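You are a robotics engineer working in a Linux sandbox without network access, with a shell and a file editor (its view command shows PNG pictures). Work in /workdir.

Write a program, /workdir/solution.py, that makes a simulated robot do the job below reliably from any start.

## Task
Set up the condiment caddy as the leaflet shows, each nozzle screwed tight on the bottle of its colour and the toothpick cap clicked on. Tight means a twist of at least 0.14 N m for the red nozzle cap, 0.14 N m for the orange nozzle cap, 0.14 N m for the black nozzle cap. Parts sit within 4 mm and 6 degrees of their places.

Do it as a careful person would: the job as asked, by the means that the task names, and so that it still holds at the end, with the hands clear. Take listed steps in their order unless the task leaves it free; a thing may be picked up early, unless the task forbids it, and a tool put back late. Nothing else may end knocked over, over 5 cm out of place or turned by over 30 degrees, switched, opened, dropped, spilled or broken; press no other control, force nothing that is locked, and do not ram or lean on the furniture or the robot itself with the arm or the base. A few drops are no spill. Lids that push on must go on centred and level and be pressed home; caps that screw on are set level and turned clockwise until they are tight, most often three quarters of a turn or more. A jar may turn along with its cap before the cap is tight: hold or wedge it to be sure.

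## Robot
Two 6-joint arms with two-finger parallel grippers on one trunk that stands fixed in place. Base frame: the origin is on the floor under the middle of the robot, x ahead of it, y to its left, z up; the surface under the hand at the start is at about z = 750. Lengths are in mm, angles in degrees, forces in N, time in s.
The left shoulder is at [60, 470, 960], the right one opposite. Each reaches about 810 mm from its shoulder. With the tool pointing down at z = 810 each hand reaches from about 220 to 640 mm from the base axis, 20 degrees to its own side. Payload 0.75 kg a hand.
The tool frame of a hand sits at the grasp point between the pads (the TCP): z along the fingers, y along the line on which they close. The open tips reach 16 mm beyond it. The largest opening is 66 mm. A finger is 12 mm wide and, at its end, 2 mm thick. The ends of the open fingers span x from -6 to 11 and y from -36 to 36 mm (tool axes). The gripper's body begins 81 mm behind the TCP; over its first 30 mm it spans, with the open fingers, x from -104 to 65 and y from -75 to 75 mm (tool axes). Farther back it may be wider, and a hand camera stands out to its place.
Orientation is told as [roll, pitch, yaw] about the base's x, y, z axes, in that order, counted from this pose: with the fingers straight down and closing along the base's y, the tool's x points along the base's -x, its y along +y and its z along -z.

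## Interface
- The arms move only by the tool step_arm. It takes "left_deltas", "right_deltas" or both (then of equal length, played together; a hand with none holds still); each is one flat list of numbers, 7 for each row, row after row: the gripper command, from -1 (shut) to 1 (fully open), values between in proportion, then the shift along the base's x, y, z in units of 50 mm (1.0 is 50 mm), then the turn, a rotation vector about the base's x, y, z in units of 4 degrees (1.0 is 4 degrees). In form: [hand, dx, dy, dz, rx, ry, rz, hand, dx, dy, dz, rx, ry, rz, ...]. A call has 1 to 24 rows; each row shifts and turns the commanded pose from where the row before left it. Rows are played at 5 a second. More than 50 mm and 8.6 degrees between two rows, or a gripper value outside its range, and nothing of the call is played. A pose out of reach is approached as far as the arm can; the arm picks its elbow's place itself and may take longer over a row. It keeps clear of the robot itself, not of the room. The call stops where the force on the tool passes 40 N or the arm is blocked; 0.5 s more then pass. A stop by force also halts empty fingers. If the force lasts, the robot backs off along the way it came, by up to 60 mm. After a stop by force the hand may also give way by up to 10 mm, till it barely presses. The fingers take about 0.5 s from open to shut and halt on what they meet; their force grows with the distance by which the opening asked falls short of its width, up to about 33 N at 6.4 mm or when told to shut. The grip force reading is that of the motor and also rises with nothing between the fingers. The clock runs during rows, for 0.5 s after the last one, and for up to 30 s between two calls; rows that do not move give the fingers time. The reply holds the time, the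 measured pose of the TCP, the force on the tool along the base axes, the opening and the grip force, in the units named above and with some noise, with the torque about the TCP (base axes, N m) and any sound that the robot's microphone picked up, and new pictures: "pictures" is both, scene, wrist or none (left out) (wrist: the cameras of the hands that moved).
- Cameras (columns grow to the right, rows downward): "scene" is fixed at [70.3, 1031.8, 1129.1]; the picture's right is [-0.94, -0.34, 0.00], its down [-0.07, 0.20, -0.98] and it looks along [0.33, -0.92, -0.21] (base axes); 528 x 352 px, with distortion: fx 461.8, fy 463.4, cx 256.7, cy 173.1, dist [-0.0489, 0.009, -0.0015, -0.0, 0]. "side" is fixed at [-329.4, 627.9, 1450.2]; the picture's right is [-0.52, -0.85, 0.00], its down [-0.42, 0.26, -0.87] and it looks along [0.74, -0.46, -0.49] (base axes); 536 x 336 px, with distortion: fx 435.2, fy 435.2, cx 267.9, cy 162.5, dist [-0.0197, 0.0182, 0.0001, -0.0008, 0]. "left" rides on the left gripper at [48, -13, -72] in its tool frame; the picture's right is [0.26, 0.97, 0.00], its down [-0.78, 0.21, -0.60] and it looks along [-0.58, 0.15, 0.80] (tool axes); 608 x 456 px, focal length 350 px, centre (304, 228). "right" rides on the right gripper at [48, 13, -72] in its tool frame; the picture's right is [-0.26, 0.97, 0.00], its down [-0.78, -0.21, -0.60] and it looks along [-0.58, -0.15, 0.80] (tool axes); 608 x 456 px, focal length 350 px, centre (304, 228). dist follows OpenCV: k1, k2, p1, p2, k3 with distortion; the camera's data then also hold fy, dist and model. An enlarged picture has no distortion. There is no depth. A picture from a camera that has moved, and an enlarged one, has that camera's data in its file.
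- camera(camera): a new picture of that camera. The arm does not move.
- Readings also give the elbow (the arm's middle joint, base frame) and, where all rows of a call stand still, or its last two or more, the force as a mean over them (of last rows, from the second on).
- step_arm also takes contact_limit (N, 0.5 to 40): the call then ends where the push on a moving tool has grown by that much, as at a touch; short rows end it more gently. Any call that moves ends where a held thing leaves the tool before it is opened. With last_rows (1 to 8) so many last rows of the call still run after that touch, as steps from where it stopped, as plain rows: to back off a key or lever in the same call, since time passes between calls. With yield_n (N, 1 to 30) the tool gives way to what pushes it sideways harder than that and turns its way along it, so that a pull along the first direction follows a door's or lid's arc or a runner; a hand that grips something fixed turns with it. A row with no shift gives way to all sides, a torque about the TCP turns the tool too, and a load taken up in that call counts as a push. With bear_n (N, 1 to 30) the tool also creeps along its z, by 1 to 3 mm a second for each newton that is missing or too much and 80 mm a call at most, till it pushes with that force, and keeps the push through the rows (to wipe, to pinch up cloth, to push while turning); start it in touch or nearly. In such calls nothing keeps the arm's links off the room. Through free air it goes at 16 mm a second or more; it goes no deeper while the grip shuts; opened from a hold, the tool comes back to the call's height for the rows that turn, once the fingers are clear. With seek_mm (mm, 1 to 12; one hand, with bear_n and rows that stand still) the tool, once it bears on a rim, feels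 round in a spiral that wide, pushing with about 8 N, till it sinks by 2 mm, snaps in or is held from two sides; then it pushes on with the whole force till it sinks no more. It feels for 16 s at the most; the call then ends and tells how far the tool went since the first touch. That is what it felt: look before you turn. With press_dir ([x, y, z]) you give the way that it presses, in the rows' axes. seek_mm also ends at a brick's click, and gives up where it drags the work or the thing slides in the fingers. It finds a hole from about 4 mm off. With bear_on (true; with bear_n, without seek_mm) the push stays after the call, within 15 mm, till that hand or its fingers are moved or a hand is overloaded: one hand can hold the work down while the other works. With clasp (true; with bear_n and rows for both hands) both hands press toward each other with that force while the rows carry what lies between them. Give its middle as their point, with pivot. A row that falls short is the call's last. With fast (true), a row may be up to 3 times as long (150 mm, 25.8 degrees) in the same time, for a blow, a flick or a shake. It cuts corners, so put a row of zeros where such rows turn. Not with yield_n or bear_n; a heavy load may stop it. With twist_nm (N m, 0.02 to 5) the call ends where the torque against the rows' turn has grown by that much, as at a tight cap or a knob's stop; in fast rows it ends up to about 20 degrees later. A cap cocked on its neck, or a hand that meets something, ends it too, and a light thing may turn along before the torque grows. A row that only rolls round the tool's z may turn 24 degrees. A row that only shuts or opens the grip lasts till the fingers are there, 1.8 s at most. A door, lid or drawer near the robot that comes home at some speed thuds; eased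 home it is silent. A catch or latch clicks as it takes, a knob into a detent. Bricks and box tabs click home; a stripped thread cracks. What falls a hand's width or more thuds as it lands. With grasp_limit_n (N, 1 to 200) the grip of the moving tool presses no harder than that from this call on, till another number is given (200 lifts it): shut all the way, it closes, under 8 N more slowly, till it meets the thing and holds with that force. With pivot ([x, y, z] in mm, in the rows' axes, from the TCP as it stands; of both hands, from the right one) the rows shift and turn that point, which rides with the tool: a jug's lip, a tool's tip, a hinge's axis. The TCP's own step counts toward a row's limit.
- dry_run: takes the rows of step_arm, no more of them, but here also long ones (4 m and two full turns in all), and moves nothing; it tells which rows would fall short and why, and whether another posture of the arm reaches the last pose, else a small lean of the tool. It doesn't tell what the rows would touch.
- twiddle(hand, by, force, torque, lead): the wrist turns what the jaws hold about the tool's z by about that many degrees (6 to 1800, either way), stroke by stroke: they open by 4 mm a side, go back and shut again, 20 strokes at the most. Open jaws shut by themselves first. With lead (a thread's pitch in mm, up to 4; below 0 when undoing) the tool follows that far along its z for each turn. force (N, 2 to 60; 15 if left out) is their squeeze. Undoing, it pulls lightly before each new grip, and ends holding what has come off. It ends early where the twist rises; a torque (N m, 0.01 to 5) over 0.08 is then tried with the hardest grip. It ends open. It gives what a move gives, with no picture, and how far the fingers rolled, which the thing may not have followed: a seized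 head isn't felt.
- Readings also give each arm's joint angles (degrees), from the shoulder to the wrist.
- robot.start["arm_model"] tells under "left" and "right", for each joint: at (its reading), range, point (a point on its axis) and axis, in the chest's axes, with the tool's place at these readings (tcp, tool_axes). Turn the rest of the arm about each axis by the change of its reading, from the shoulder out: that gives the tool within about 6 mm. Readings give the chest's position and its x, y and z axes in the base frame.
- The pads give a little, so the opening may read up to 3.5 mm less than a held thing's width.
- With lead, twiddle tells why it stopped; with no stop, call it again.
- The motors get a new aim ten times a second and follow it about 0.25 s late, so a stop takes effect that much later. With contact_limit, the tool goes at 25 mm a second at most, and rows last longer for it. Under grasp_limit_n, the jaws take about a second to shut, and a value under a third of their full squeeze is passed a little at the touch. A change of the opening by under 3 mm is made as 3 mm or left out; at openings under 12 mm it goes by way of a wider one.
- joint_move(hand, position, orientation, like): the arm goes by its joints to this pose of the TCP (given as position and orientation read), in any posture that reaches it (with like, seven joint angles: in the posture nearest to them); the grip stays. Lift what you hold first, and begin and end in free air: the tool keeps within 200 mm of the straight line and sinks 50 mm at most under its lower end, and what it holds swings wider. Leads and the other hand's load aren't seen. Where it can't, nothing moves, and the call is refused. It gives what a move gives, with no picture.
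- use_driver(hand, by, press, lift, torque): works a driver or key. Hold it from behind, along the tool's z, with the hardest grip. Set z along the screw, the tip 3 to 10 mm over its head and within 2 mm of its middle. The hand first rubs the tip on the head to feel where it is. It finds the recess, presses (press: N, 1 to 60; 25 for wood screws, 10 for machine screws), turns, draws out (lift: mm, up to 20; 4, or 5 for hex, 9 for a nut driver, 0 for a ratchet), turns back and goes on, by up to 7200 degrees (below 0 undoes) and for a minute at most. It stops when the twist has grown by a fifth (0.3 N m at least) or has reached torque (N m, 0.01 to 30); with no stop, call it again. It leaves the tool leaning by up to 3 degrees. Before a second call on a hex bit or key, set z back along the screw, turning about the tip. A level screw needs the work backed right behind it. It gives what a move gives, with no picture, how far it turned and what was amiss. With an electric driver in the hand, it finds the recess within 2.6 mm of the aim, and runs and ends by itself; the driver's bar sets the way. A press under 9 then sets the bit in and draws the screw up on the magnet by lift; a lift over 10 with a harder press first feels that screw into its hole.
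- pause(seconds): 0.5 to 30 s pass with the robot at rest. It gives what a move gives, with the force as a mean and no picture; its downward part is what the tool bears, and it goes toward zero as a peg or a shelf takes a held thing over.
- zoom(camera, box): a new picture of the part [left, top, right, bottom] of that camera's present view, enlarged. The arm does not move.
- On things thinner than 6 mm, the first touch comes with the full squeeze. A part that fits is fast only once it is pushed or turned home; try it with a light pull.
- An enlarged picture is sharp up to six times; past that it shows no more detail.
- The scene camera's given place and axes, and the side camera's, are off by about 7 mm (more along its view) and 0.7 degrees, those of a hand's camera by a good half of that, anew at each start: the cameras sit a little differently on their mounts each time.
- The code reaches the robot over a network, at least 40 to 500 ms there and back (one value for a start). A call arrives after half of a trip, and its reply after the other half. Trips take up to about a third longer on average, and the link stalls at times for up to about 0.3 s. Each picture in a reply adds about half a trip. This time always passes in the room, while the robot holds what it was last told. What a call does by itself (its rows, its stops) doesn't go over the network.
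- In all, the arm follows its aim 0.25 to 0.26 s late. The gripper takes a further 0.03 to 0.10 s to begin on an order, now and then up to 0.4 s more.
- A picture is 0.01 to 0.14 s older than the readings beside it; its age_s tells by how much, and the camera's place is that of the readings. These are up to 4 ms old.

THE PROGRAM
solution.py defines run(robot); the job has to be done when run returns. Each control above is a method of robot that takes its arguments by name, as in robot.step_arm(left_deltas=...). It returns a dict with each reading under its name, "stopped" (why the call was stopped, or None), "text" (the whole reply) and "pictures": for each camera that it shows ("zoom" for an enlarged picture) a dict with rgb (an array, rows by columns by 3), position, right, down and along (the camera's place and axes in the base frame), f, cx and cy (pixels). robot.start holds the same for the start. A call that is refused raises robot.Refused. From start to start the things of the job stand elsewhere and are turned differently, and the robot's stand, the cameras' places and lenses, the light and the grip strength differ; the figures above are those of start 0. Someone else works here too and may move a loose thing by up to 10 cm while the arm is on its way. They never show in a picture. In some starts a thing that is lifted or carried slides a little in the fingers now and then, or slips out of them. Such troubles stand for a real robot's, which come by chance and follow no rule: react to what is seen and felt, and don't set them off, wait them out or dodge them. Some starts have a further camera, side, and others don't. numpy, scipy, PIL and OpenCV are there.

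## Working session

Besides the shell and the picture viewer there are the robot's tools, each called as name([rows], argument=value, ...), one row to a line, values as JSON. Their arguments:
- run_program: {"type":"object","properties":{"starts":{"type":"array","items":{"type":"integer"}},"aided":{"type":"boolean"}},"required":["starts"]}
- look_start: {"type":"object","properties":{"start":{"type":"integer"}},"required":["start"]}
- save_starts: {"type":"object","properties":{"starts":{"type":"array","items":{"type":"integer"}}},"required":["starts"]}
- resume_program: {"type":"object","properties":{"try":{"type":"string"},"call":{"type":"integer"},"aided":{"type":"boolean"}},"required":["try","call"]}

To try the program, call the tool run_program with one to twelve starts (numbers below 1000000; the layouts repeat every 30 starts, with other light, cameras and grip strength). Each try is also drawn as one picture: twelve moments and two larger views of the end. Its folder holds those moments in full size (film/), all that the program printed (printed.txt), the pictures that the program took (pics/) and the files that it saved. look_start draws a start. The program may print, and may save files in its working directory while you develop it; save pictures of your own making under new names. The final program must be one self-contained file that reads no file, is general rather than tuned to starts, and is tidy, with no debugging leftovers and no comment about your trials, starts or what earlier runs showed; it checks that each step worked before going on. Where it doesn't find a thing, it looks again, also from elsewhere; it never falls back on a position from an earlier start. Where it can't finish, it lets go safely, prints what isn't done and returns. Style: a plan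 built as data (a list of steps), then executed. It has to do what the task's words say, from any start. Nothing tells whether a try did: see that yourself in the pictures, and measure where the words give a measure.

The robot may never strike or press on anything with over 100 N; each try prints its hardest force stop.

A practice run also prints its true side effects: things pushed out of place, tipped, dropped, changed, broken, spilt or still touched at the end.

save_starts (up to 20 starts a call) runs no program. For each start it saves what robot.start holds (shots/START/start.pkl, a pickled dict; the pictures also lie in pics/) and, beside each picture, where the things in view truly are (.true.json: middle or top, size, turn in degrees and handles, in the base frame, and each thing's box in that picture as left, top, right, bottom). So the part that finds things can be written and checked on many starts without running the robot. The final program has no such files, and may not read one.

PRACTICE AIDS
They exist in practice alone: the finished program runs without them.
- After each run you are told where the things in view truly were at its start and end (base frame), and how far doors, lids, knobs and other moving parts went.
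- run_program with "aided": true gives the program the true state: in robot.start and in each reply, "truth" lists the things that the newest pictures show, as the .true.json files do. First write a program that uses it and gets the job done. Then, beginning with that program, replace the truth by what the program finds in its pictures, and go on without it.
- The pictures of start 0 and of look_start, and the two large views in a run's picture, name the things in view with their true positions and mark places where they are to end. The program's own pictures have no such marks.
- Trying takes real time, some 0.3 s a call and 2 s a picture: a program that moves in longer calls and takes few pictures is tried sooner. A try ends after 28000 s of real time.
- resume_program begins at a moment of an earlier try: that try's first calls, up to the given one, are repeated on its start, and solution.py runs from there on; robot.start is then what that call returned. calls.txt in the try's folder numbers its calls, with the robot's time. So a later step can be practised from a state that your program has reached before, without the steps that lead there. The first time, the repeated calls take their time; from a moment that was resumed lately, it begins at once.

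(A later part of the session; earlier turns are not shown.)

```bash
cd /workdir; cat dev/full.py; cat dev/wrap.py; cat solution.py
```

```text
from wrap import *
def whole(robot,resume=None):
    install()
    def looked(r,dt,rig):
        out=[]
        for n,t in rig.things.items():
            if t.pose is None: out.append(n+' MISSING')
            elif n in S.truth:
                e=sol.distance(t,t.pose,getattr(rig,'fix',np.eye(4))@tp(n))
                if e>4: out.append('%s off %.0f'%(n,e))
        log('LOOKED',rig.table[0],out,'%.0fs cpu'%dt);checkpoint(rig,'survey')
    def calibrated(r,dt,rig,*a):
        if 'caddy' in S.truth: rig.fix=rig.things['caddy'].pose@inverse(tp('caddy'))
        log('CALIBRATED',len(r),'%.0fs cpu'%dt,getattr(rig,'fix',np.eye(4))[:3,3].round(1),[(a.errors[:6]/DEG).round(1) for a in rig.arms])
    hook('look_round',looked);hook('calibrate',calibrated)
    hook('free_hands',lambda r,dt,rig:checkpoint(rig,''))
    hook('best_order',lambda r,dt,rig,ts:log('ORDER',[t.name for t in r],'%.0fs'%dt))
    hook('inspect',before=lambda rig,t:log('INSPECT'))
    hook('put_away',before=lambda rig,a:log('PUT AWAY'))
    hook('take_stock',before=lambda rig:log('STOCK'))
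    if resume:
        rig=restore(robot,*resume);S.rig=rig;real=sol.Rig
        for k in('bumps','snaps'): setattr(rig,k,getattr(rig,k,0))
        sol.Rig=lambda r:rig
    sol.run(Spy(robot))
"""development wrapper: logs calls, truth against belief, checkpoints"""
import sol,exp,pickle,time,functools,traceback,sys
from exp import *
LOG=open('log.txt','w');S=type('S',(),{})();S.n=0;S.t=0;S.truth={};S.shots=[];S.rig=None;S.depth=0;S.views=[];S.k=0;S.age={};S.held=set()
def log(*a): print('%4d %5.0f'%(S.n,S.t),' '*S.depth,*a,file=LOG,flush=True)
class Spy:
    def __init__(s,robot): s.r=robot;s.start=robot.start;s.Refused=robot.Refused;S.truth.update({NAMES.get(o['name'],o['name']):o for o in robot.start.get('truth',[])})
    def __getattr__(s,name):
        f=getattr(s.r,name)
        def g(**k):
            r=f(**k);S.n+=1;S.t=r.get('time',S.t)
            S.fresh={NAMES.get(o['name'],o['name']):o for o in r.get('truth',[])}
            if S.rig: S.held|={a.load.name for a in S.rig.arms if a.load}
            for n,o in S.fresh.items():
                p=S.truth.get(n);S.age[n]=S.n
                if p and n not in S.held and (norm(np.subtract(o['centre'],p['centre']))>(2.5 if n=='caddy' else 5) or abs(o['tilt']-p['tilt'])>6): log('MOVED',n,p['centre'],p['tilt'],'->',o['centre'],o['tilt'])
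                if S.rig and n in S.rig.things and not S.rig.holder(S.rig.things[n]): S.held.discard(n)
            S.truth.update(S.fresh)
            extra=[l for l in r['text'].split('\n') if l and not l.startswith(('left_','right_','time','chest','truth','picture','new pic','stops so far','stopped in','left joints allow','right joints allow'))]
            if r.get('stopped') or (extra and name not in('camera','zoom')) or 'heard' in r['text']: log('!!',(r.get('stopped') or '')[:110],[e[:110] for e in extra])
            return r
        return g
def tp(n): return tpose(S.truth[n]) if n in S.truth else None
def rel(t):
    A,B=tp(t.base.name),tp(t.name)
    if A is None or B is None: return ''
    L=inverse(A@t.seat)@B;return 'true off seat %s tilt %.1f yaw %.1f'%(L[:3,3].round(1),S.truth[t.name]['tilt'],wrap(heading(L[:3,0]),t.period or 2*np.pi)/DEG)
def hook(name,after=None,before=None,owner=sol):
    f=getattr(owner,name)
    def g(*a,**k):
        if before: before(*a,**k)
        t0=time.process_time();S.depth+=1
        try: r=f(*a,**k)
        except Trouble as e: S.depth-=1;log(name,'raised',e);raise
        S.depth-=1
        if after: after(r,time.process_time()-t0,*a,**k)
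        return r
    setattr(owner,name,g)
def st(s): return '%s tilt %.0f z%.0f x%.0f op %.0f at %s'%(s.arm.name[0].upper(),s.grasp.tilt/DEG,s.grasp.point[2],s.grasp.point[0],s.opening,s.pose[:3,3].round())
def state(rig,arm):
    r=rig.reply;return 'miss %s F %s M %s op %.1f'%((arm.tool()[:3,3]-arm.tool(arm.aim)[:3,3]).round(1),r[arm.name+'_wrist_force'],r[arm.name+'_wrist_torque'],arm.opening)
def save_view(keep=0):
    while len(S.views)>keep:
        v=S.views.pop(0)
        if v.items: cv2.imwrite('v%03d.jpg'%v.k,overlay(v,v.items)[:,:,::-1],[1,88])
def install(deep=True):
    hook('plan_transfer',lambda r,dt,rig,t:log('PLAN',t.name,'%.1f'%r[0],st(r[2]),r[1],st(r[3]),'%.0fs'%dt))
    hook('plan_onward',lambda r,dt,rig,t,a:log('ONWARD',t.name,r[0],st(r[1]),'%.1f'%r[1].cost,'%.0fs'%dt))
    hook('recognise',lambda r,dt,rig,v,t,*a:log('recognise',t.name,r,r and t.middle.round(),'true',S.truth.get(t.name,{}).get('centre')) if not r or t.last_seen is not None else None)
    hook('locate',before=lambda rig,t:log('LOCATE',t.name))
    hook('recover',before=lambda rig,e,b:log('RECOVER',e,b))
    hook('check_seat',lambda r,dt,rig,v,t:log('CHECK',t.name,t.seated,np.round(np.array(misfit(t,t.base.pose,t.pose))/[1,1,DEG],1),rel(t)))
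    hook('shut_on',lambda r,dt,rig,a,t,g,T:log('shut',t.name,state(rig,a)))
    hook('settle',lambda r,dt,rig,a,*x,**k:log('settled',r.round(1)),owner=sol.Rig)
    hook('wiggle',lambda r,dt,rig,a,T,x:log('wiggled',x,'h %.1f'%height_over(a,T),state(rig,a)))
    hook('lower',lambda r,dt,rig,a,T,h,x:log('lowered',h,r,'h %.1f'%height_over(a,T),state(rig,a)))
    hook('line_up',lambda T,dt,rig,a,w,l:log('lined',np.round(np.array(misfit(a.load,T@a.hold@inverse(a.load.seat),a.load.pose))/[1,1,DEG],1),rel(a.load)))
    hook('watch',lambda r,dt,rig,a,t:log('watch',r and ((r.tool()@r.mount)[:3,3]-t.middle).round(),'%.1fs'%dt))
    hook('press_home',lambda r,dt,rig,a,p,f:log('pressed',r,state(rig,a)))
    hook('sight_cap',lambda r,dt,rig,v,t:log('cap',np.round(np.array(misfit(t,t.base.pose,t.pose))/[1,1,DEG],1),rel(t)))
    hook('plan_strokes',lambda r,dt,rig,t:log('STROKES',t.name,'%.1f'%r[0],r[1] and (r[1].name,len(r[2])*10-10,round(angle(r[2][0][:3,2],-UP)/DEG)),'%.1fs'%dt))
    hook('twisted',lambda r,dt,rig,a,t,k:log('twisted %.0f'%t.turned,k and k[16:75],'M6 %.2f'%(np.array(rig.reply[a.name+'_wrist_torque'])@a.reading[:3,2]/a.reading[2,2]),state(rig,a)))
    hook('let_go',before=lambda rig,a,*o:log('let go',state(rig,a)))
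    hook('play',lambda r,dt,rig,a,p,speed=80,*x,**k:log('play',speed,state(rig,a)) if speed<=25 else None,owner=sol.Rig)
    S.raw=[]
    def sent(r,dt,rig,a,cs,**k): S.rig=rig;S.raw.append(dict(n=S.n,arm=a.name,cmd=np.array([unchain(shifted(T,-a.shoulder)) for T in cs]),q=a.q,aim=a.aim,F=rig.reply[a.name+'_wrist_force']+rig.reply[a.name+'_wrist_torque'],load=a.load and a.load.name,stop=r,bias=a.bias,sense=a.sense))
    hook('send',sent,owner=sol.Rig)
    def snapped(v,dt,rig,arm,*a): save_view(4);S.k+=1;v.items=[];v.k=S.k;S.views.append(v)
    hook('snap',snapped,owner=sol.Rig)
    ofit=sol.fit;osight=sol.sight
    def sight(rig,views,t,spread):
        last=[]
        def fit(*a,**k): last.append(ofit(*a,**k));return last[-1]
        sol.fit=fit;old=t.pose
        try: return osight(rig,views,t,spread)
        finally:
            sol.fit=ofit;f=last[-1];tr=S.truth.get(t.name) if S.age.get(t.name,-9)>S.n-len(views)*3 else None
            for v in views:
                if hasattr(v,'items'): v.items.append((t.shape,f.pose))
            log('v'+','.join('%03d'%getattr(v,'k',0) for v in views),t.name,' '.join('%.2f/%d'%(x.support,x.amount) for x in last),'d',(apply(f.pose,t.shape.middle)-apply(old,t.shape.middle)).round(1),(rotvec(f.pose[:3,:3]@old[:3,:3].T)/DEG).round(1),'err',tr and (apply(f.pose,t.shape.middle*UP)-apply(getattr(rig,'fix',np.eye(4)),tr['centre'])).round(1))
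    sol.sight=sight
def checkpoint(rig,tag):
    keep=rig.robot,rig.reply;rig.robot=None;rig.reply={k:v for k,v in rig.reply.items() if k!='pictures'}
    shapes={id(v):k for k,v in vars(sol).items() if isinstance(v,sol.Shape)}
    class P(pickle.Pickler):
        def persistent_id(s,o): return shapes.get(id(o)) if isinstance(o,sol.Shape) else None
    P(open('ck_%d.pkl'%S.n,'wb')).dump((rig,S.truth));rig.robot,rig.reply=keep;log('CHECKPOINT',tag)
def restore(robot,run,n):
    class U(pickle.Unpickler):
        def persistent_load(s,k): return getattr(sol,k)
    rig,tr=U(open('/workdir/runs/%s/ck_%d.pkl'%(run,n),'rb')).load();S.truth=tr;rig.robot=Spy(robot);S.n=n
    new=catalogue()
    for a in rig.arms: a.straining=False
    rig.reply.setdefault('text','')
    for k,t in rig.things.items():
        for f in vars(new[k]):
            if f not in('pose','seated','last_seen','base','fastened','confirmed') or not hasattr(t,f): setattr(t,f,getattr(new[k],f))
    return rig
def quick(robot,run):
    """reuses a stored calibration and survey"""
    from dt import prep
    rig0,views,tr=prep(run);d=pickle.load(open(f'/workdir/runs/{run}/survey.pkl','rb'))
    rig=sol.Rig(Spy(robot));rig.fix=d['caddy']@inverse(d['truth']['caddy']);rig.table=rig0.table;rig.unknown=[]
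    for a,e,v in zip(rig.arms,d['errors'],(views[8],views[0])): a.set_errors(e);a.gain=v.gain
    for n,T in tr.items():
        if n!='card': rig.things[n].pose=T
    for n in('card','leaflet'): sol.recognise(rig,views,rig.things[n],rig.things[n].rests)
    return rig
def which(robot):
    p=np.array(robot.start['left_position']+robot.start['right_position'])
    return min(RUNS,key=lambda r:norm(p-np.array((lambda s:s['left_position']+s['right_position'])(pickle.load(open('/workdir/shots/%s/start.pkl'%r.split('start')[1],'rb'))))))
def guarded(f):
    def g(robot):
        t0=time.time()
        try: f(robot)
        except Exception: log(traceback.format_exc());print(traceback.format_exc()[-600:])
        pickle.dump(getattr(S,'raw',[]),open('raw.pkl','wb'))
        save_view();print('%d calls %.0f s sim %.0f s real %.0f s cpu'%(S.n,S.t,time.time()-t0,time.process_time()))
    return g
import sys;sys.path.insert(0,'/workdir/dev')
from full import *
@guarded
def run(robot):
    w=which(robot);rig=quick(robot,w);install()
    seq=['cup','chopsticks'] if w[-2:] in('t0','t7') else ['jar','jar cap','red bottle','red nozzle']
    for n in seq:
        t=rig.things[n];sol.persist(rig,lambda:sol.advance(rig,t),lambda:done(t),2);print(t.name,done(t));checkpoint(rig,t.name)
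        sol.free_hands(rig)
```

```bash
cd /workdir; cat src/00_head.py src/10_geometry.py src/25_parts.py src/30_arm.py
```

```text
"""Sets up the condiment caddy with two arms, guided by the hand cameras.

Lengths are in mm and angles in radians; a pose is a 4 x 4 matrix in the base frame.
"""
import contextlib
import copy
import functools
import itertools
import re
from dataclasses import dataclass, field

import cv2
import numpy as np
from scipy.optimize import least_squares
from scipy.spatial import ConvexHull
from scipy.spatial.distance import cdist
from scipy.spatial.transform import Rotation

DEG = np.pi / 180
TABLE = 750.0
UP = np.array([0.0, 0.0, 1.0])
RANDOM = np.random.default_rng(0)


class Trouble(Exception):
    """A step did not go as it should."""


class Lost(Trouble):
    """A thing is not where it was taken to be."""

    def __init__(self, thing):
        super().__init__(f"the {thing.name} is not where it should be")
        self.thing = thing


# ---------------------------------------------------------------- geometry

def rot(vector):
    return cv2.Rodrigues(np.asarray(vector, float))[0]


def rotvec(R):
    return Rotation.from_matrix(R).as_rotvec()


def rx(a):
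    c, s = np.cos(a), np.sin(a)
    return np.array([[1, 0, 0], [0, c, -s], [0, s, c]])


def ry(a):
    c, s = np.cos(a), np.sin(a)
    return np.array([[c, 0, s], [0, 1, 0], [-s, 0, c]])


def rz(a):
    c, s = np.cos(a), np.sin(a)
    return np.array([[c, -s, 0], [s, c, 0], [0, 0, 1]])


def pose(R=None, p=(0, 0, 0)):
    T = np.eye(4)
    if R is not None:
        T[:3, :3] = R
    T[:3, 3] = p
    return T


def inverse(T):
    return pose(T[:3, :3].T, -T[:3, :3].T @ T[:3, 3])


def apply(T, points):
    return np.asarray(points, float) @ T[:3, :3].T + T[:3, 3]


def shifted(T, shift):
    return pose(T[:3, :3], T[:3, 3] + shift)


def turned(T, R, about):
    return pose(R @ T[:3, :3], about + R @ (T[:3, 3] - about))


def norm(v):
    return np.linalg.norm(v, axis=-1)


def unit(v):
    return v / np.maximum(np.linalg.norm(v, axis=-1, keepdims=True), 1e-9)


def angle(a, b):
    return np.arccos(np.clip(unit(a) @ unit(b), -1, 1))


def wrap(a, period=2 * np.pi):
    return (a + period / 2) % period - period / 2


def heading(v):
    return np.arctan2(v[1], v[0])


def swing(a, b):
    """The shortest rotation that takes direction a to direction b."""
    return rot(unit(np.cross(a, b)) * angle(a, b))


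def blend(A, B, t):
    R = rot(t * rotvec(B[:3, :3] @ A[:3, :3].T)) @ A[:3, :3]
    return pose(R, A[:3, 3] + t * (B[:3, 3] - A[:3, 3]))


# ---------------------------------------------------------------- the things of the job

CADDY_TOP, CADDY_FLOOR = 34.0, 8.0
POCKETS = {
    "pot": (-92, 44, 28.15), "cup": (-16, 44, 23.2), "tissue box": (78, 44, 39.4, 13.4, 0),
    "red bottle": (-99, -44, 24.2, 24.2, 0), "orange bottle": (-33, -44, 24.2, 24.2, 0),
    "black bottle": (33, -44, 24.2, 24.2, 0), "jar": (99, -44, 17.2),
    "handle": (0, 0, 100, 6.65, 0)}
CADDY = Shape([box((-135, 135), (-80, 80), (0, CADDY_TOP))],
              [(ring(CADDY_TOP, *size, x=x, y=y), UP) for x, y, *size in POCKETS.values()])
POT = Shape([lathe((0, 24.5), (3, 27), (52, 27))], [(ring(52, 24.5), UP)])
LID = Shape([lathe((0, 21), (6, 21)), lathe((6, 27.5), (9, 27.5)),
             lathe((13.5, 8), (25, 8), (26.2, 7))])
CUP = Shape([lathe((0, 19.5), (3, 22), (90, 22))], [(ring(90, 19.5), UP)])
TISSUE_BOX = Shape([np.vstack([ring(z, 38 - cut, 12 - cut, 3.2 - cut) for z, cut in
                               [(0, 3), (0.9, 0.9), (3, 0), (59.3, 0), (61.4, 0.9), (62.3, 3)]])])
BOTTLE = Shape([np.vstack([ring(0, 20.2, 20.2, 5.6), ring(3, 23, 23, 8.4), ring(90, 23, 23, 8.4),
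                           ring(104, 13.3, 13.3, 5)]), lathe((104, 13), (120, 13))])
JAR = Shape([lathe((0, 14), (2, 16), (62, 16))])
JAR_CAP = Shape([lathe((0, 19), (13.5, 19), (15, 17.4))])
NOZZLE = Shape([lathe((0, 17.1), (14.6, 17.1), (20.4, 5.4)), lathe((20.4, 5.4), (44, 3))],
               [(ring(0, 15), -UP)])
HANDLE = Shape([slab([(-99, 0), (99, 0), (99, 40), (58, 68), (-58, 68), (-99, 40)], 6),
                box((42, 58), (-6, 6), (68, 90)), box((-58, -42), (-6, 6), (68, 90)),
                box((-58, 58), (-6, 6), (90, 110))], [(ring(110, 16.2, 2.7, 0), UP)])
CARD = Shape([box((-28, 28), (-2, 2), (14, 70)), box((-15, 15), (-2, 2), (0, 14))])
BUNDLE = Shape([hexagonal(11.9, 3, (0, 200)), hexagonal(12.4, 3, (110, 135))], step=5)
RACK = Shape([box((-17, 17), (-66, 18), (0, 22)), box((-55, 55), (-10, 10), (0, 8))])
IN_RACK = pose(p=(0, -50, 0))  # the card's pose beside the handle
LEAFLET = Shape([box((-212, 212), (0, 3), (0, 301))])
LEAFLET_STAND = Shape([box((-212, 212), (40, 200), (0, 60)), box((-212, 212), (110, 200), (0, 180))],
                      step=999)
LEAFLET_LEAN = rx(-30 * DEG)
DECK = Shape([box((-300, 180), (-600, 600), (773, 843))], step=999)
WALL = Shape([box((-300, 1000), (-100, 0), (0, 1600))], step=999)
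NOT_YET_SEEN = [(Shape([box((190, 900), (-620, 520), (750, 880))], step=999), np.eye(4)),
                (Shape([box((-450, 450), (0, 200), (0, 330))], step=999),
                 pose(rz(-90 * DEG) @ LEAFLET_LEAN, (570, -200, TABLE)))]


@dataclass
class Grip:
    """A point of a thing where the fingers may close on it: along its y, turned by spin.

    bite: how far the fingertips may reach past the point
    """
    z: float
    width: float
    x: float = 0.0
    bite: float = 12.0
    spin: float = 0.0
    cost: float = 0.0


@dataclass(eq=False)
class Thing:
    """A thing, its own z pointing up as it stands in the finished caddy.

    paint: for each of its colours, points at which it shows that colour
    period: the turn about z after which it looks the same (0 if it is round)
    rests: how it may be turned when found on the table; falls: how, after a fall
    base, seat: what it goes on or into, and its pose there
    depth: how far it is lowered from first meeting its base until it is seated
    sink: how much farther it goes when it is screwed or pressed home
    slack: how exactly it must be lined up with its seat
    topple: from how far off upright it falls onto its foot (None if it cannot stand)
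    """
    name: str
    shape: Shape
    paint: dict
    period: float = 0.0
    rests: tuple = (np.eye(4),)
    falls: tuple = ()
    base: "Thing" = None
    seat: np.ndarray = None
    depth: float = 0.0
    sink: float = 0.0
    grips: tuple = ()
    slack: float = 2.0
    topple: float = 0.0
    pose: np.ndarray = None
    seated: bool = False
    last_seen: np.ndarray = None
    confirmed: bool = False
    fastened: bool = False
    turned: float = 0.0

    @property
    def middle(self):
        return apply(self.pose, self.shape.middle)

    @property
    def goal(self):
        return self.base.pose @ self.seat

    def variants(self, T):
        """The poses that look the same as this one."""
        step = self.period or 15 * DEG
        if not self.period and abs(T[2, 2]) < 0.8:
            T = T @ pose(rz(heading(-T[2, :2])))
        return [T @ pose(rz(k * step)) for k in range(round(2 * np.pi / step))]

    def nearest(self, T, like):
        """The pose that looks the same as T and is turned least from another."""
        R = T[:3, :3].T @ like[:3, :3]
        turn = np.arctan2(R[1, 0] - R[0, 1], R[0, 0] + R[1, 1])
        return T @ pose(rz(turn - wrap(turn, self.period) if self.period else turn))


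def catalogue():
    """The things of the job by name, the most striking first."""
    things = {}

    def add(name, shape, paint, grips=(), base="caddy", height=CADDY_FLOOR,
            depth=CADDY_TOP - CADDY_FLOOR, **more):
        x, y = POCKETS.get(name, (0, 0))[:2]
        things[name] = Thing(name, shape, paint, base=things[base] if grips else None,
                             seat=pose(p=(x, y, height)), depth=depth, grips=grips, **more)

    def across(z, width, x, bite=12.0):
        return [Grip(z, width, k * x, bite, cost=0.4 * abs(k)) for k in (0, -1, 1)]

    def core(half, *zs):
        return box((-half, half), (-half, half), zs)

    def laid(shape, R):
        low = (shape.corners @ R.T)[:, 2].min()
        return pose(R, np.r_[-(R @ shape.middle)[:2], -low])

    def tumbled(shape, *turns):
        return tuple(laid(shape, turn) for turn in turns)

    on_side, on_face, on_head = ry(90 * DEG), rx(90 * DEG), ry(180 * DEG)
    in_rack = dict(period=180 * DEG, rests=(pose(p=(0, 0, 8)),), slack=1.0, topple=None)
    by_neck = [Grip(114, 26, bite=7, spin=k * 15 * DEG, cost=3) for k in range(6)]
    add("caddy", CADDY, {"beech": box((-129, -66, 0, 66, 129), (-75, -14, 75), [CADDY_TOP])},
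        period=360 * DEG)
    add("leaflet", LEAFLET, {"paper": box(np.linspace(-200, 200, 7), [0], (8, 28, 110))},
        period=360 * DEG, rests=(pose(rz(-90 * DEG) @ LEAFLET_LEAN, (0, 0, 2)),))
    add("handle", HANDLE, {"brown": np.vstack([box((-90, -60, 0, 60, 90), [0], (22, 38)),
                                               box((-48, 0, 48), [0], (60, 100))])},
        across(101, 12, 45, 9), falls=tumbled(HANDLE, on_face), **in_rack)
    add("card", CARD, {"pale": box((-23, 0, 23), [0], (20, 42, 65))}, across(57, 4, 18, 8),
        "handle", 96, 14, falls=tumbled(CARD, on_face), **in_rack)
    for colour in ("red", "orange", "black"):
        add(colour + " bottle", BOTTLE, {colour: core(16, 72, 86)}, [Grip(78, 46), *by_neck],
            period=90 * DEG, falls=tumbled(BOTTLE, on_side))
    add("tissue box", TISSUE_BOX, {"teal": box((-31, 0, 31), (-7, 7), (8, 56))}, across(47, 24, 20),
        period=180 * DEG, falls=tumbled(TISSUE_BOX, on_face, on_side))
    add("jar", JAR, {"sky": core(8, 8, 32, 56)}, [Grip(48, 32), Grip(15, 32, cost=3)],
        falls=tumbled(JAR, on_side))
    add("pot", POT, {"relish": core(5, 38), "pale": core(16, 14, 50)}, [Grip(42, 54)],
        falls=tumbled(POT, on_side))
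    add("lid", LID, {"pale": ring(8, 21)[::6], "green": core(2, 20)}, [Grip(20, 16)], "pot", 46, 6)
    add("cup", CUP, {"grey": core(10, 90), "line": ring(90, 20.7)[::4]}, [Grip(73, 44)], falls=tumbled(CUP, on_side))
    add("jar cap", JAR_CAP, {"blue": core(9, 8)}, [Grip(9.5, 38)], "jar", 54.5, 7.5, sink=1, slack=1.2,
        falls=tumbled(JAR_CAP, on_head))
    add("chopsticks", BUNDLE, {"green": core(5, 8, 50, 95, 150, 192), "pale": core(3, 122)},
        [Grip(z, 30, bite=5.5, cost=abs(z - 125) / 100) for z in (125, 150, 178, 85)],
        "cup", 3, 87, rests=tumbled(BUNDLE, on_side), slack=2.0, topple=None)
    for colour in ("red", "orange", "black"):
        add(colour + " nozzle", NOZZLE, {colour: np.vstack([core(8, 4, 12), core(1, 28)])},
            [Grip(9.5, 34, bite=8)], colour + " bottle", 114, 6, sink=6, slack=1.2, topple=31 * DEG,
            rests=(laid(NOZZLE, ry(115.7 * DEG)), np.eye(4)))
    return things


# ---------------------------------------------------------------- the arms

UPPER_ARM, FOREARM, HAND = np.array([59.55, 0.0, 300.0]), 300.0, 199.8
LONGEST = 594.0
TOOL_DOWN = np.diag([-1.0, 1.0, -1.0])
WRIST_TO_TOOL = np.array([[0, 0, 1.0], [0, 1, 0], [-1, 0, 0]])
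JOINT_LOW = np.array([-110, -70, 25, -150, 16, -168]) * DEG
JOINT_HIGH = np.array([110, 68.5, 150, 150, 120, 168]) * DEG
JOINT_RESERVE = np.array([5, 1.2, 3, 10, 2.5, 4]) * DEG
JOINT_ENDS = np.array([[-174, -103, 14, -174, -104, -174.5], [174, 70.5, 177, 174, 125.5, 174.5]]) * DEG
STIFFNESS = np.array([300, 300, 300, 70, 70, 70]) * 1e3  # N mm per radian
FRICTION = np.array([0.12, 0.9, 0.45, 0.2, 0.2, 0.2]) * DEG
WIDEST = 66.0
PAD, TIP = 2.75, 16.0  # x of the pads' middle and z of their tips, in the tool's axes

FINGER_SECTIONS = np.array([  # z, x from, x to, y from, y to: in the tool's axes, when shut
    [16, -2, 7.5, 0, 2], [-33, -23, 18.5, 3.9, 27], [-48, -29, 28, 5, 28], [-70, -22, 20, 5.5, 28]])
FINGERS = [Shape([np.vstack([box(s[1:3], side * s[3:5], s[:1]) for s in FINGER_SECTIONS])], step=99)
           for side in (1, -1)]
PALM = Shape([box((-24, 22), (-79, 79), (-105, -61)), box((-116, 64), (-31, 31), (-144, -92)),
              box((-40, 40), (-40, 40), (-240, -100))], step=999)


def finger_points():
    points = []
    for z in (16, 11, 5, -2, -10, -19, -28, -38, -48, -59):
        x0, x1, y0, y1 = (np.interp(-z, -FINGER_SECTIONS[:, 0], s) for s in FINGER_SECTIONS.T[1:])
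        xs = np.linspace(min(x0, -3.3), max(x1, 8.8), 3 if z > -15 else 5)
        points.append(box(xs, (y0, y1), [z]))
    return np.vstack(points)


FINGER_POINTS = finger_points()
HAND_BALLS = np.vstack([np.c_[centres, np.full(len(centres), radius)] for centres, radius in [
    (box((-11, 9), np.linspace(-66, 66, 8), (-74, -92)), 13),
    (box((48,), (-13, 13), (-80,)), 15), (box((28, 48), (-10, 10), (-100,)), 16),
    (box((-102, -86, -70), (-17, 0, 17), (-106, -130)), 14), (box((-48,), (-12, 12), (-135,)), 18),
    (box((0,), (0,), (-130, -165, -200)), 44)]])
FINGERS_END = 2 * len(FINGER_POINTS)
LINK_SHARES = np.array([[1 - t, t] for t in np.arange(1, 7) / 6] + [[0, t] for t in (0.8, 0.6, 0.4)])


def hand_balls(T, opening):
    finger = FINGER_POINTS + [0, opening / 2, 0]
    return (apply(T, np.vstack([finger, finger * [1, -1, 1], HAND_BALLS[:, :3]])),
            np.r_[np.zeros(FINGERS_END), HAND_BALLS[:, 3]])


def chain(q):
    """Elbow, wrist and tool pose, from the shoulder, for six joint angles."""
    upper = rz(q[0]) @ ry(q[1])
    fore = upper @ ry(q[2] - np.pi / 2)
    hand = fore @ rx(q[3]) @ ry(q[4]) @ rx(q[5])
    elbow = upper @ UPPER_ARM
    wrist = elbow + FOREARM * fore[:, 0]
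    return elbow, wrist, pose(hand @ WRIST_TO_TOOL, wrist + HAND * hand[:, 0])


def unchain(T):
    """The joint angles that put the tool at a pose from the shoulder, or as near as they can."""
    wrist = T[:3, 3] - HAND * T[:3, 2]
    a, b, span = norm(UPPER_ARM), FOREARM, norm(wrist)
    rise = np.arcsin(wrist[2] / span)
    upper = rise + np.arccos(np.clip((a * a + span * span - b * b) / (2 * a * span), -1, 1))
    fore = rise - np.arccos(np.clip((b * b + span * span - a * a) / (2 * b * span), -1, 1))
    shoulder = np.arctan2(UPPER_ARM[2], UPPER_ARM[0]) - upper
    M = (rz(heading(wrist)) @ ry(-fore)).T @ T[:3, :3] @ WRIST_TO_TOOL.T
    return np.array([heading(wrist), shoulder, np.pi / 2 - fore - shoulder,
                     np.arctan2(M[1, 0], -M[2, 0]), np.arccos(np.clip(M[0, 0], -1, 1)),
                     np.arctan2(M[0, 1], M[0, 2])])


def camera_pose(picture):
    axes = np.array([picture["right"], picture["down"], picture["along"]]).T
    return pose(Rotation.from_matrix(axes).as_matrix(), picture["position"])


class Arm:
    """One arm: its readings, and how its true pose differs from them.

    Joint angles are always as read; tool and camera poses are the true ones.
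    """

    def __init__(self, name, start):
        self.name = name
        self.shoulder = np.add(start["chest position"], start["arm_model"][name]["point"][1])
        self.side = np.sign(self.shoulder[1])
        self.read(start)
        self.picture = start["pictures"][name]
        self.given_mount = inverse(self.reading) @ camera_pose(self.picture)
        self.set_errors(np.zeros(18))
        self.bias = np.zeros(6)
        self.restart()
        self.gain = np.ones(3, np.float32)
        self.grip, self.straining = WIDEST, False
        self.load = self.hold = self.grasp = None

    def read(self, reply):
        roll, pitch, yaw = np.array(reply[self.name + "_orientation"]) * DEG
        self.reading = pose(rz(yaw) @ ry(pitch) @ rx(roll) @ TOOL_DOWN,
                            reply[self.name + "_position"])
        self.q = unchain(shifted(self.reading, -self.shoulder))
        self.opening = reply[self.name + "_opening"]

    def restart(self):
        """Takes the present pose as the commanded one, as the robot does after a stop."""
        self.command, self.aim = self.reading, self.q
        self.sense, self.push = np.zeros(6), np.zeros(6)

    def command_for(self, q):
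        """Takes a new aim; returns a command that leads each joint by what its friction holds back."""
        self.sense = np.clip(self.sense + (q - self.aim) / (0.1 * DEG), -1, 1)
        self.aim = q
        q = np.clip(q + self.bias + self.push + self.sense * FRICTION, *JOINT_ENDS)
        return shifted(chain(q)[2], self.shoulder)

    def bear(self, point, newtons):
        """Sets the soft joints' commands so that a point on the tool presses straight down."""
        heights = [apply(self.tool(self.aim + step), point)[2] for step in 1e-4 * np.eye(7, 6)]
        self.push = newtons * (heights[6] - heights[:6]) / 1e-4 / STIFFNESS

    def set_errors(self, errors):
        """Offsets of the joints, of the camera's mount and of the arm's foot."""
        self.errors = errors
        self.mount = self.given_mount @ pose(rot(errors[9:12]), errors[6:9])
        self.foot = pose(rot(errors[15:18]), self.shoulder + errors[12:15])
        self.from_foot = inverse(self.foot)

    def tool(self, q=None):
        return self.foot @ chain((self.q if q is None else q) + self.errors[:6])[2]

    def joints(self, T, utmost=False):
        """Joint angles for a tool pose, or None if it is out of comfortable or utmost reach."""
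        local, utmost = self.from_foot @ T, utmost or self.straining
        if norm(local[:3, 3] - HAND * local[:3, 2]) > LONGEST + 6 * utmost:
            return None
        q = unchain(local) - self.errors[:6]
        room = np.minimum(q - JOINT_LOW, JOINT_HIGH - q - np.maximum(self.errors[:6], 0))
        return q if (room + JOINT_RESERVE * utmost > 0).all() else None

    def joints_at(self, picture):
        tool = camera_pose(picture) @ inverse(self.given_mount)
        return unchain(shifted(tool, -self.shoulder))

    def frame(self, points):
        """The part of the hand's picture that shows some points."""
        view = View(self.picture, self.tool() @ self.mount)
        pixels = view.project(points)[0]
        low, high = pixels.min(axis=0), pixels.max(axis=0)
        half = view.size / 2 * np.clip(((high - low + 40) / view.size).max(), 0.33, 1)
        middle = np.clip((low + high) / 2, half, view.size - half)
        return [int(x) for x in np.r_[middle - half, middle + half]]

    def balls(self, q, opening):
        """Centres and radii of balls that cover the arm, the fingers' first."""
        elbow, wrist, T = chain(q + self.errors[:6])
        centres, radii = hand_balls(T, opening)
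        links = LINK_SHARES @ np.array([wrist, elbow])
        return apply(self.foot, np.vstack([centres, links])), np.r_[radii, np.full(len(links), 45)]

    def holds(self, width):
        """Whether the fingers stand as they do on a thing of this width."""
        return max(width - 5.5, 0.25) < self.opening < width + 4

    def fingers(self, T, opening):
        return [(shape, T @ pose(p=(0, side * opening / 2, 0)))
                for shape, side in zip(FINGERS, (1, -1))]
```

```bash
cd /workdir; cat src/50_motion.py src/65_search.py
```

```text
# ---------------------------------------------------------------- moving without collisions

class Obstacles:
    """Rounded boxes and balls to keep clear of, and the table."""

    def __init__(self, placed, balls=None, leeway=0.0):
        blocks = np.vstack([shape.blocks for shape, _ in placed])
        frames = np.array([T for shape, T in placed for _ in shape.blocks])
        self.axes = frames[:, :3, :3]
        self.middles = frames[:, :3, 3] + np.einsum("bij,bj->bi", self.axes, blocks[:, :3])
        self.sizes = norm(blocks[:, 3:6])
        self.corners = blocks[:, 6:]
        self.halves = blocks[:, 3:6] - self.corners * [1, 1, 0]
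        self.balls, self.leeway = balls, leeway

    def gaps(self, centres, radii=0.0, floor=True):
        """The free space around each ball."""
        gaps = centres[:, 2] - TABLE if floor else np.full(len(centres), 99.0)
        low, high = centres.min(axis=0), centres.max(axis=0)
        near = norm(self.middles - np.clip(self.middles, low, high)) < self.sizes + 80
        if near.any():
            local = (centres - self.middles[near, None]) @ self.axes[near]
            out = abs(local) - self.halves[near, None]
            x, y, z = out[..., 0], out[..., 1], out[..., 2]
            flat = (np.hypot(np.maximum(x, 0), np.maximum(y, 0)) + np.minimum(np.maximum(x, y), 0)
                    - self.corners[near])
            solid = np.hypot(np.maximum(flat, 0), np.maximum(z, 0)) + np.minimum(np.maximum(flat, z), 0)
            gaps = np.minimum(gaps, solid.min(axis=0))
        if self.balls is not None:
            others, sizes = self.balls
            near = norm(others - np.clip(others, low, high)) < sizes + 80
            if near.any():
                apart = norm(centres - others[near, None]) - sizes[near, None]
                gaps = np.minimum(gaps, apart.min(axis=0))
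        return gaps - radii + self.leeway


def between(arm, a, b, hold=None):
    """Joint angles along a move; a held thing tips no more than it has to."""
    if hold is None:
        span = norm(arm.tool(b)[:3, 3] - arm.tool(a)[:3, 3])
        return list(np.linspace(a, b, 2 + int(max(span / 18, abs(b - a).max() / (3.5 * DEG))))[1:])
    path, loose = [a], between(arm, a, b)
    first, last = ((arm.tool(q) @ hold)[:3, 2] for q in (a, b))
    for k, q in enumerate(loose, 1):
        T = arm.tool(q)
        wanted = unit(first + (last - first) * k / len(loose))
        q = arm.joints(turned(T, swing((T @ hold)[:3, 2], wanted), T[:3, 3] - HAND * T[:3, 2]), True)
        if q is None or abs(q - path[-1]).max() > 14 * DEG:
            return None
        path.append(q)
    return path[1:]


def straight(arm, A, B, step=8.0):
    """Joint angles along a straight move of the tool, or None."""
    turn = norm(rotvec(B[:3, :3] @ A[:3, :3].T))
    count = 1 + int(max(norm(B[:3, 3] - A[:3, 3]) / step, turn / (4 * DEG)))
    path = [arm.joints(blend(A, B, t), True) for t in np.linspace(0, 1, count + 1)]
    if any(q is None for q in path) or abs(np.diff(path, axis=0)).max() > 20 * DEG:
        return None
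    return path[1:]


class Rig:
    """The robot and what is known of the things around it."""

    def __init__(self, robot):
        self.robot = robot
        self.arms = [Arm(name, robot.start) for name in ("left", "right")]
        self.things = catalogue()
        self.room = {DECK: np.eye(4), WALL: pose(p=(0, -600, 0))}
        self.unknown = NOT_YET_SEEN
        self.table = None
        self.leeway = 0.0
        self.bumps = self.snaps = 0
        self.reply = robot.start

    def other(self, arm):
        return self.arms[1 - self.arms.index(arm)]

    def placed(self, but=()):
        adrift = [rider for thing in self.things.values() if thing.pose is None
                  for rider in self.riders(thing)]
        return [(thing.shape, thing.pose) for thing in self.things.values()
                if thing not in adrift and thing not in but]

    def holder(self, thing):
        return next((arm for arm in self.arms if arm.load is thing), None)

    def riders(self, thing):
        """A thing and all that is seated on it."""
        return [thing] + [rider for other in self.things.values()
                          if other.base is thing and other.seated for rider in self.riders(other)]

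    def move(self, thing, T):
        """Notes a new pose of a thing, and so of all that is seated on it."""
        for rider in self.riders(thing)[1:]:
            rider.pose = T @ inverse(thing.last_seen if thing.pose is None else thing.pose) @ rider.pose
        thing.pose = T

    def forget(self, thing):
        if thing.pose is not None:
            thing.last_seen, thing.pose, thing.seated = thing.pose, None, False

    def inside_table(self, points):
        """How far points lie inside the table's edges."""
        return np.minimum(points[:, :2] - self.table[0], self.table[1] - points[:, :2]).min(axis=1)

    def obstacles(self, arm=None, but=()):
        """Everything in an arm's way; the other arm counts if the arm is given."""
        balls = None
        if arm is not None:
            other = self.other(arm)
            centres, radii = other.balls(other.q, other.opening)
            keep = (radii > 0) | (np.arange(len(radii)) % 7 == 0)
            balls = centres[keep], radii[keep] + 30
            but = (*but, arm.load)
        return Obstacles([*self.room.items(), *self.unknown, *self.placed(but)], balls, self.leeway)

    def call(self, control, **arguments):
        try:
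            self.reply = getattr(self.robot, control)(**arguments)
        except self.robot.Refused as refusal:
            raise Trouble(f"a call was refused: {refusal}") from refusal
        self.snaps += bool(re.search("heard.*(snap|click)", self.reply["text"]))
        for arm in self.arms:
            arm.read(self.reply)
            if arm.load is not None:
                arm.load.pose = arm.tool() @ arm.hold
        return self.reply

    def send(self, arm, commands, **options):
        """Plays one row for each commanded pose; returns why it was stopped, if it was."""
        for k in range(0, len(commands), 24):
            batch, rows = commands[k:k + 24], []
            for A, B in zip([arm.command, *batch], batch):
                rows += [2 * arm.grip / WIDEST - 1, *(B[:3, 3] - A[:3, 3]) / 50,
                         *rotvec(B[:3, :3] @ A[:3, :3].T) / (4 * DEG)]
            reply = self.call("step_arm", **{arm.name + "_deltas": list(map(float, rows))}, **options)
            arm.command = batch[-1]
            stopped = reply["stopped"] or ("out of reach" in reply["text"] and "out of reach")
            if stopped:
                arm.restart()
                self.bumps += bool(re.search("force|blocked", stopped))
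            if arm.load is not None and not arm.holds(arm.grasp.width):
                raise Lost(arm.load)
            if stopped:
                return stopped
        return None

    def play(self, arm, path, speed=200.0, rest=0, bias=None, **options):
        """Moves through joint angles at an even pace, to a place with the same bias or another."""
        poses, drift = [arm.command], 0 if bias is None else (bias - arm.bias) / len(path)
        for q in path:
            arm.bias = arm.bias + drift
            poses.append(arm.command_for(q))
        lengths = [max(norm(B[:3, 3] - A[:3, 3]) / (speed / 5),
                       norm(rotvec(B[:3, :3] @ A[:3, :3].T)) / (8 * DEG * min(1, speed / 100)), 1e-6)
                   for A, B in zip(poses, poses[1:])]
        marks = np.r_[0, np.cumsum(lengths)]
        ticks = np.linspace(0, marks[-1], 2 + int(marks[-1]))[1:]
        places = np.interp(ticks, marks, np.arange(len(poses)))
        commands = [blend(poses[k], poses[k + 1], t - k)
                    for t in places for k in [min(int(t), len(poses) - 2)]]
        return self.send(arm, commands + commands[-1:] * rest, **options)

    def open(self, arm, width, **options):
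        arm.grip = float(np.clip(width, 0, WIDEST))
        self.send(arm, [arm.command], **options)

    def gap(self, arm, q, obstacles, opening=None, load=None, hold=None):
        """The least free space around an arm and what it holds."""
        centres, radii = arm.balls(q, arm.opening if opening is None else opening)
        if load is not None:
            skin = apply(arm.tool(q) @ hold, load.shape.skin)
            centres, radii = np.vstack([centres, skin]), np.r_[radii, np.zeros(len(skin))]
        return obstacles.gaps(centres, radii).min()

    def route(self, arm, goal):
        """A clear way to joint angles: direct, or by postures that are tried at random."""
        obstacles, start = self.obstacles(arm), arm.aim
        hold = arm.hold if arm.load is not None else None

        def gap(q):
            return self.gap(arm, q, obstacles, max(arm.opening, arm.grip), arm.load, hold)

        ends = [(arm.tool(q)[:3, 3], gap(q)) for q in (start, goal)]

        def leg(a, b, margin):
            path = between(arm, a, b, hold)
            for k in RANDOM.permutation(len(path or [])):
                here = arm.tool(path[k])[:3, 3]
                needed = min([margin] + [room - 2 + 0.15 * norm(here - end) for end, room in ends])
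                if gap(path[k]) < needed:
                    return None
            return path

        def wander(q, reach, stray):
            T = arm.tool(q)
            inward = unit((arm.shoulder - T[:3, 3]) * (1 - UP))
            shift = RANDOM.uniform(0.2, 1) * UP + RANDOM.uniform() ** 2 * inward + RANDOM.normal(0, stray, 3)
            turn = RANDOM.normal(0, stray, 3) * (UP + 0.4 * (1 - UP) * (hold is None))
            return arm.joints(shifted(turned(T, rot(turn), T[:3, 3]), reach * shift))

        direct = leg(start, goal, 22)
        if direct:
            return direct
        trees = [[start]], [[goal]]
        for attempt in range(900):
            margin, mine, theirs = max(22 - attempt / 25, 7), trees[attempt % 2], trees[1 - attempt % 2]
            way = mine[RANDOM.integers(len(mine)) if attempt % 4 > 1 and attempt > 30 else 0]
            via = wander(way[-1], RANDOM.uniform(30, min(60 + 5 * attempt, 280)), min(0.15 + attempt / 150, 0.6))
            step = via is not None and leg(way[-1], via, margin)
            if step:
                mine.append(way + step)
                for other in sorted(theirs, key=lambda other: norm(other[-1] - via))[:3]:
                    across = leg(via, other[-1], margin)
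                    if across:
                        path = mine[-1] + across[:-1] + other[::-1]
                        return path[::-1][1:] if attempt % 2 else path[1:]
        return None

    def travel(self, arm, goal):
        path = None if goal is None else self.route(arm, goal)
        if path is None:
            raise Trouble(f"the {arm.name} arm finds no clear way")
        stopped = self.play(arm, path, 160 if arm.load else 230)
        if stopped:
            raise Trouble(f"the {arm.name} arm was stopped: {stopped}")

    def glide(self, arm, T, speed=80.0, rest=0, **options):
        """A straight move from where the tool was last sent."""
        path = straight(arm, arm.tool(arm.aim), T)
        if path is None:
            raise Trouble(f"the {arm.name} arm cannot reach")
        return self.play(arm, path, speed, rest, **options)

    def learn(self, arm, gain=1.0):
        """Corrects later commands by how far the joints have come to rest from their aim."""
        arm.bias = arm.bias + gain * np.clip(arm.aim - arm.q, -4 * DEG, 4 * DEG)

    def settle(self, arm, T, back, tolerance, point=(0, 0, 0), tries=3):
        """Brings a point that rides on the tool to its place; returns how far it is off.

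        After a miss it backs off and comes in again, so that friction acts the same way.
        """
        stopped = self.glide(arm, T, 35, 1)
        q, far = arm.aim, arm.joints(shifted(T, back), True)
        for attempt in range(tries + 1):
            if stopped:
                raise Trouble(f"the {arm.name} arm was stopped: {stopped}")
            miss = apply(arm.tool(), point) - apply(T, point)
            if attempt == tries or far is None or norm(
                    miss - 0.55 * unit(back) * (miss @ unit(back))) < tolerance:
                return miss
            self.learn(arm, 0.9 - 0.2 * attempt)
            side = np.where(far - q > -0.05 * DEG, 1, -1)
            self.play(arm, [q + side * np.maximum(abs(far - q), 0.4 * DEG)], 120)
            stopped = self.play(arm, [q], 35, 1)

    @contextlib.contextmanager
    def lenient(self, leeway):
        """Lets plans come nearer to things and to the arms' limits."""
        self.leeway = leeway
        for arm in self.arms:
            arm.straining = True
        try:
            yield
        finally:
            self.leeway = 0.0
            for arm in self.arms:
                arm.straining = False

    def snap(self, arm, points=None):
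        """A new view through a hand's camera, enlarged to show these points if any are given."""
        if points is None:
            picture = self.robot.camera(camera=arm.name)["pictures"][arm.name]
        else:
            picture = self.robot.zoom(camera=arm.name, box=arm.frame(points))["pictures"]["zoom"]
        tool = arm.tool(arm.joints_at(picture))
        other = self.other(arm)
        view = View(picture, tool @ arm.mount, arm.fingers(tool, arm.opening), arm.gain)
        if view.project(other.tool()[:3, 3])[1] > 60 and norm(other.tool()[:3, 3] - tool[:3, 3]) < 450:
            view.screens += [*other.fingers(other.tool(), other.opening), (PALM, other.tool())]
        return view


# ---------------------------------------------------------------- looking for things

SURE = 0.22


def view_from(rig, arm, q):
    rig.travel(arm, q)
    rig.send(arm, [arm.command] * 2)
    return rig.snap(arm)


def survey(rig, views, count=6):
    """Adds views of those parts of the table that have been seen least."""
    cells = box(np.arange(220, 790, 40), np.arange(-560, 430, 40), [TABLE + 20])

    def shows(view):
        pixels, depth = view.project(cells)
        seen = view.inside(pixels, 20) & (depth > 0) & view.clear(cells)
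        return seen * np.minimum(1, 430 / norm(cells - view.camera[:3, 3])) ** 3

    for arm in [arm for arm in rig.arms if arm.load is None]:
        park(rig, rig.other(arm))
        views.append(rig.snap(arm))
        choices = []
        for target in RANDOM.permutation(cells[cells[:, 1] * arm.side > -150])[:120]:
            for q in viewpoints(rig, arm, target, (290, 420), 1):
                view = copy.copy(views[-1])
                view.camera, view.screens = arm.tool(q) @ arm.mount, arm.fingers(arm.tool(q), arm.opening)
                choices.append((q, shows(view)))
        known = sum(map(shows, views))
        chosen = []
        for _ in range(count):
            q, seen = max(choices, key=lambda choice: choice[1] @ (1 + known) ** -2.0)
            choices = [choice for choice in choices if abs(choice[0] - q).max() > 12 * DEG]
            chosen.append(q)
            known = known + seen
        for q in sorted(chosen, key=lambda q: q[0] * arm.side):
            views.append(view_from(rig, arm, q))


def views_around(rig, target, count, distances=(230, 360)):
    """Views of a place from different sides, taken by a free hand."""
    for arm in sorted(rig.arms, key=lambda arm: norm(arm.shoulder - target)):
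        if arm.load is None:
            park(rig, rig.other(arm))
            choices, chosen = viewpoints(rig, arm, target, distances, 25), []
            for _ in range(min(count, len(choices))):
                chosen.append(max(choices, key=lambda q: min(
                    [norm(arm.tool(q)[:3, 3] - arm.tool(old)[:3, 3]) for old in chosen], default=-abs(q[4] - 1.5))))
            if chosen:
                return [view_from(rig, arm, q) for q in chosen]
    return []


def recognise(rig, views, thing, rests, area=None):
    """Notes where the views show a thing; tells whether they do."""
    handle = rig.things["handle"]
    if thing.shape is CARD and RACK not in rig.room and handle.pose is not None:
        merit, T = best_supported(rig, views, thing, [P @ IN_RACK for P in handle.variants(handle.pose)], 3)
        if merit > SURE / 3:
            rig.room[RACK] = T @ inverse(thing.rests[0] @ IN_RACK)
            thing.pose = T
        return thing.pose is not None
    merit, T = detect(rig, views, thing, rests, area)
    if thing.shape is LEAFLET and T is not None and merit < 0.35:
        merit, T = best_supported(rig, views, thing, [T @ pose(p=(x, 0, 0)) for x in range(-160, 161, 20)], 12)
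    if thing.last_seen is not None:
        likely = [thing.last_seen]
        if thing.grips and norm(thing.last_seen[:2, 3] - thing.goal[:2, 3]) < 25:
            likely.append(thing.goal)
        merit, T = max((merit, T), best_supported(rig, views, thing, likely), key=lambda item: item[0])
        thing.confirmed = T is not None and distance(thing, T, thing.last_seen) < 5
    if merit < SURE * (0.5 if thing.shape is LEAFLET else 1):
        return False
    rig.move(thing, T)
    if thing.shape is LEAFLET:
        rig.room[LEAFLET_STAND] = T @ inverse(pose(LEAFLET_LEAN))
    return True


def look_round(rig):
    """Calibrates the arms and finds all things."""
    views = calibrate(rig)
    for _ in range(3):
        survey(rig, views)
        rig.table = table_corners(views)
        rig.room[WALL] = pose(p=(0, min(-600, rig.table[0][1]), 0))
        missing = [thing for thing in rig.things.values()
                   if thing.pose is None and not recognise(rig, views, thing, thing.rests)]
        if not any(thing.grips for thing in missing):
            break
    rig.unknown = []


def locate(rig, thing):
    """Looks for a thing again: around where it was last seen, then on the whole table."""
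    rests, views = (*thing.rests, *thing.falls), []
    for reach in (130, 220, None) if thing.last_seen is not None else (None,):
        area = None
        if thing.last_seen is not None:
            near = np.r_[apply(thing.last_seen, thing.shape.middle)[:2], TABLE]
            wary = box((-130, 130), (-130, 130), (0, min(thing.shape.high[2], 125)))
            rig.unknown = [(Shape([wary], step=999), pose(p=near))]
        if reach is None:
            survey(rig, views)
        else:
            views += views_around(rig, near, 3, (130 + reach, 230 + reach))
            area = near[:2] - reach - thing.shape.radius / 2, near[:2] + reach + thing.shape.radius / 2
        rig.unknown = []
        if views and recognise(rig, views, thing, rests, area):
            if thing.grips and thing.base.pose is not None and distance(thing, thing.pose, thing.goal) < 9:
                check_seat(rig, views, thing)
            return
    raise Trouble(f"the {thing.name} is not to be found")


def take_stock(rig):
    """Looks over the table for whether the loose things still are where they were."""
    views = []
    survey(rig, views, 4)
    for thing in rig.things.values():
        if thing.grips and thing.pose is not None and not thing.seated and not rig.holder(thing):
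            if clearest(views, thing, thing.pose, rig.placed([thing]), 1) and best_supported(
                    rig, views, thing, [thing.pose])[0] < SURE / 2:
                rig.forget(thing)
                locate(rig, thing)
```

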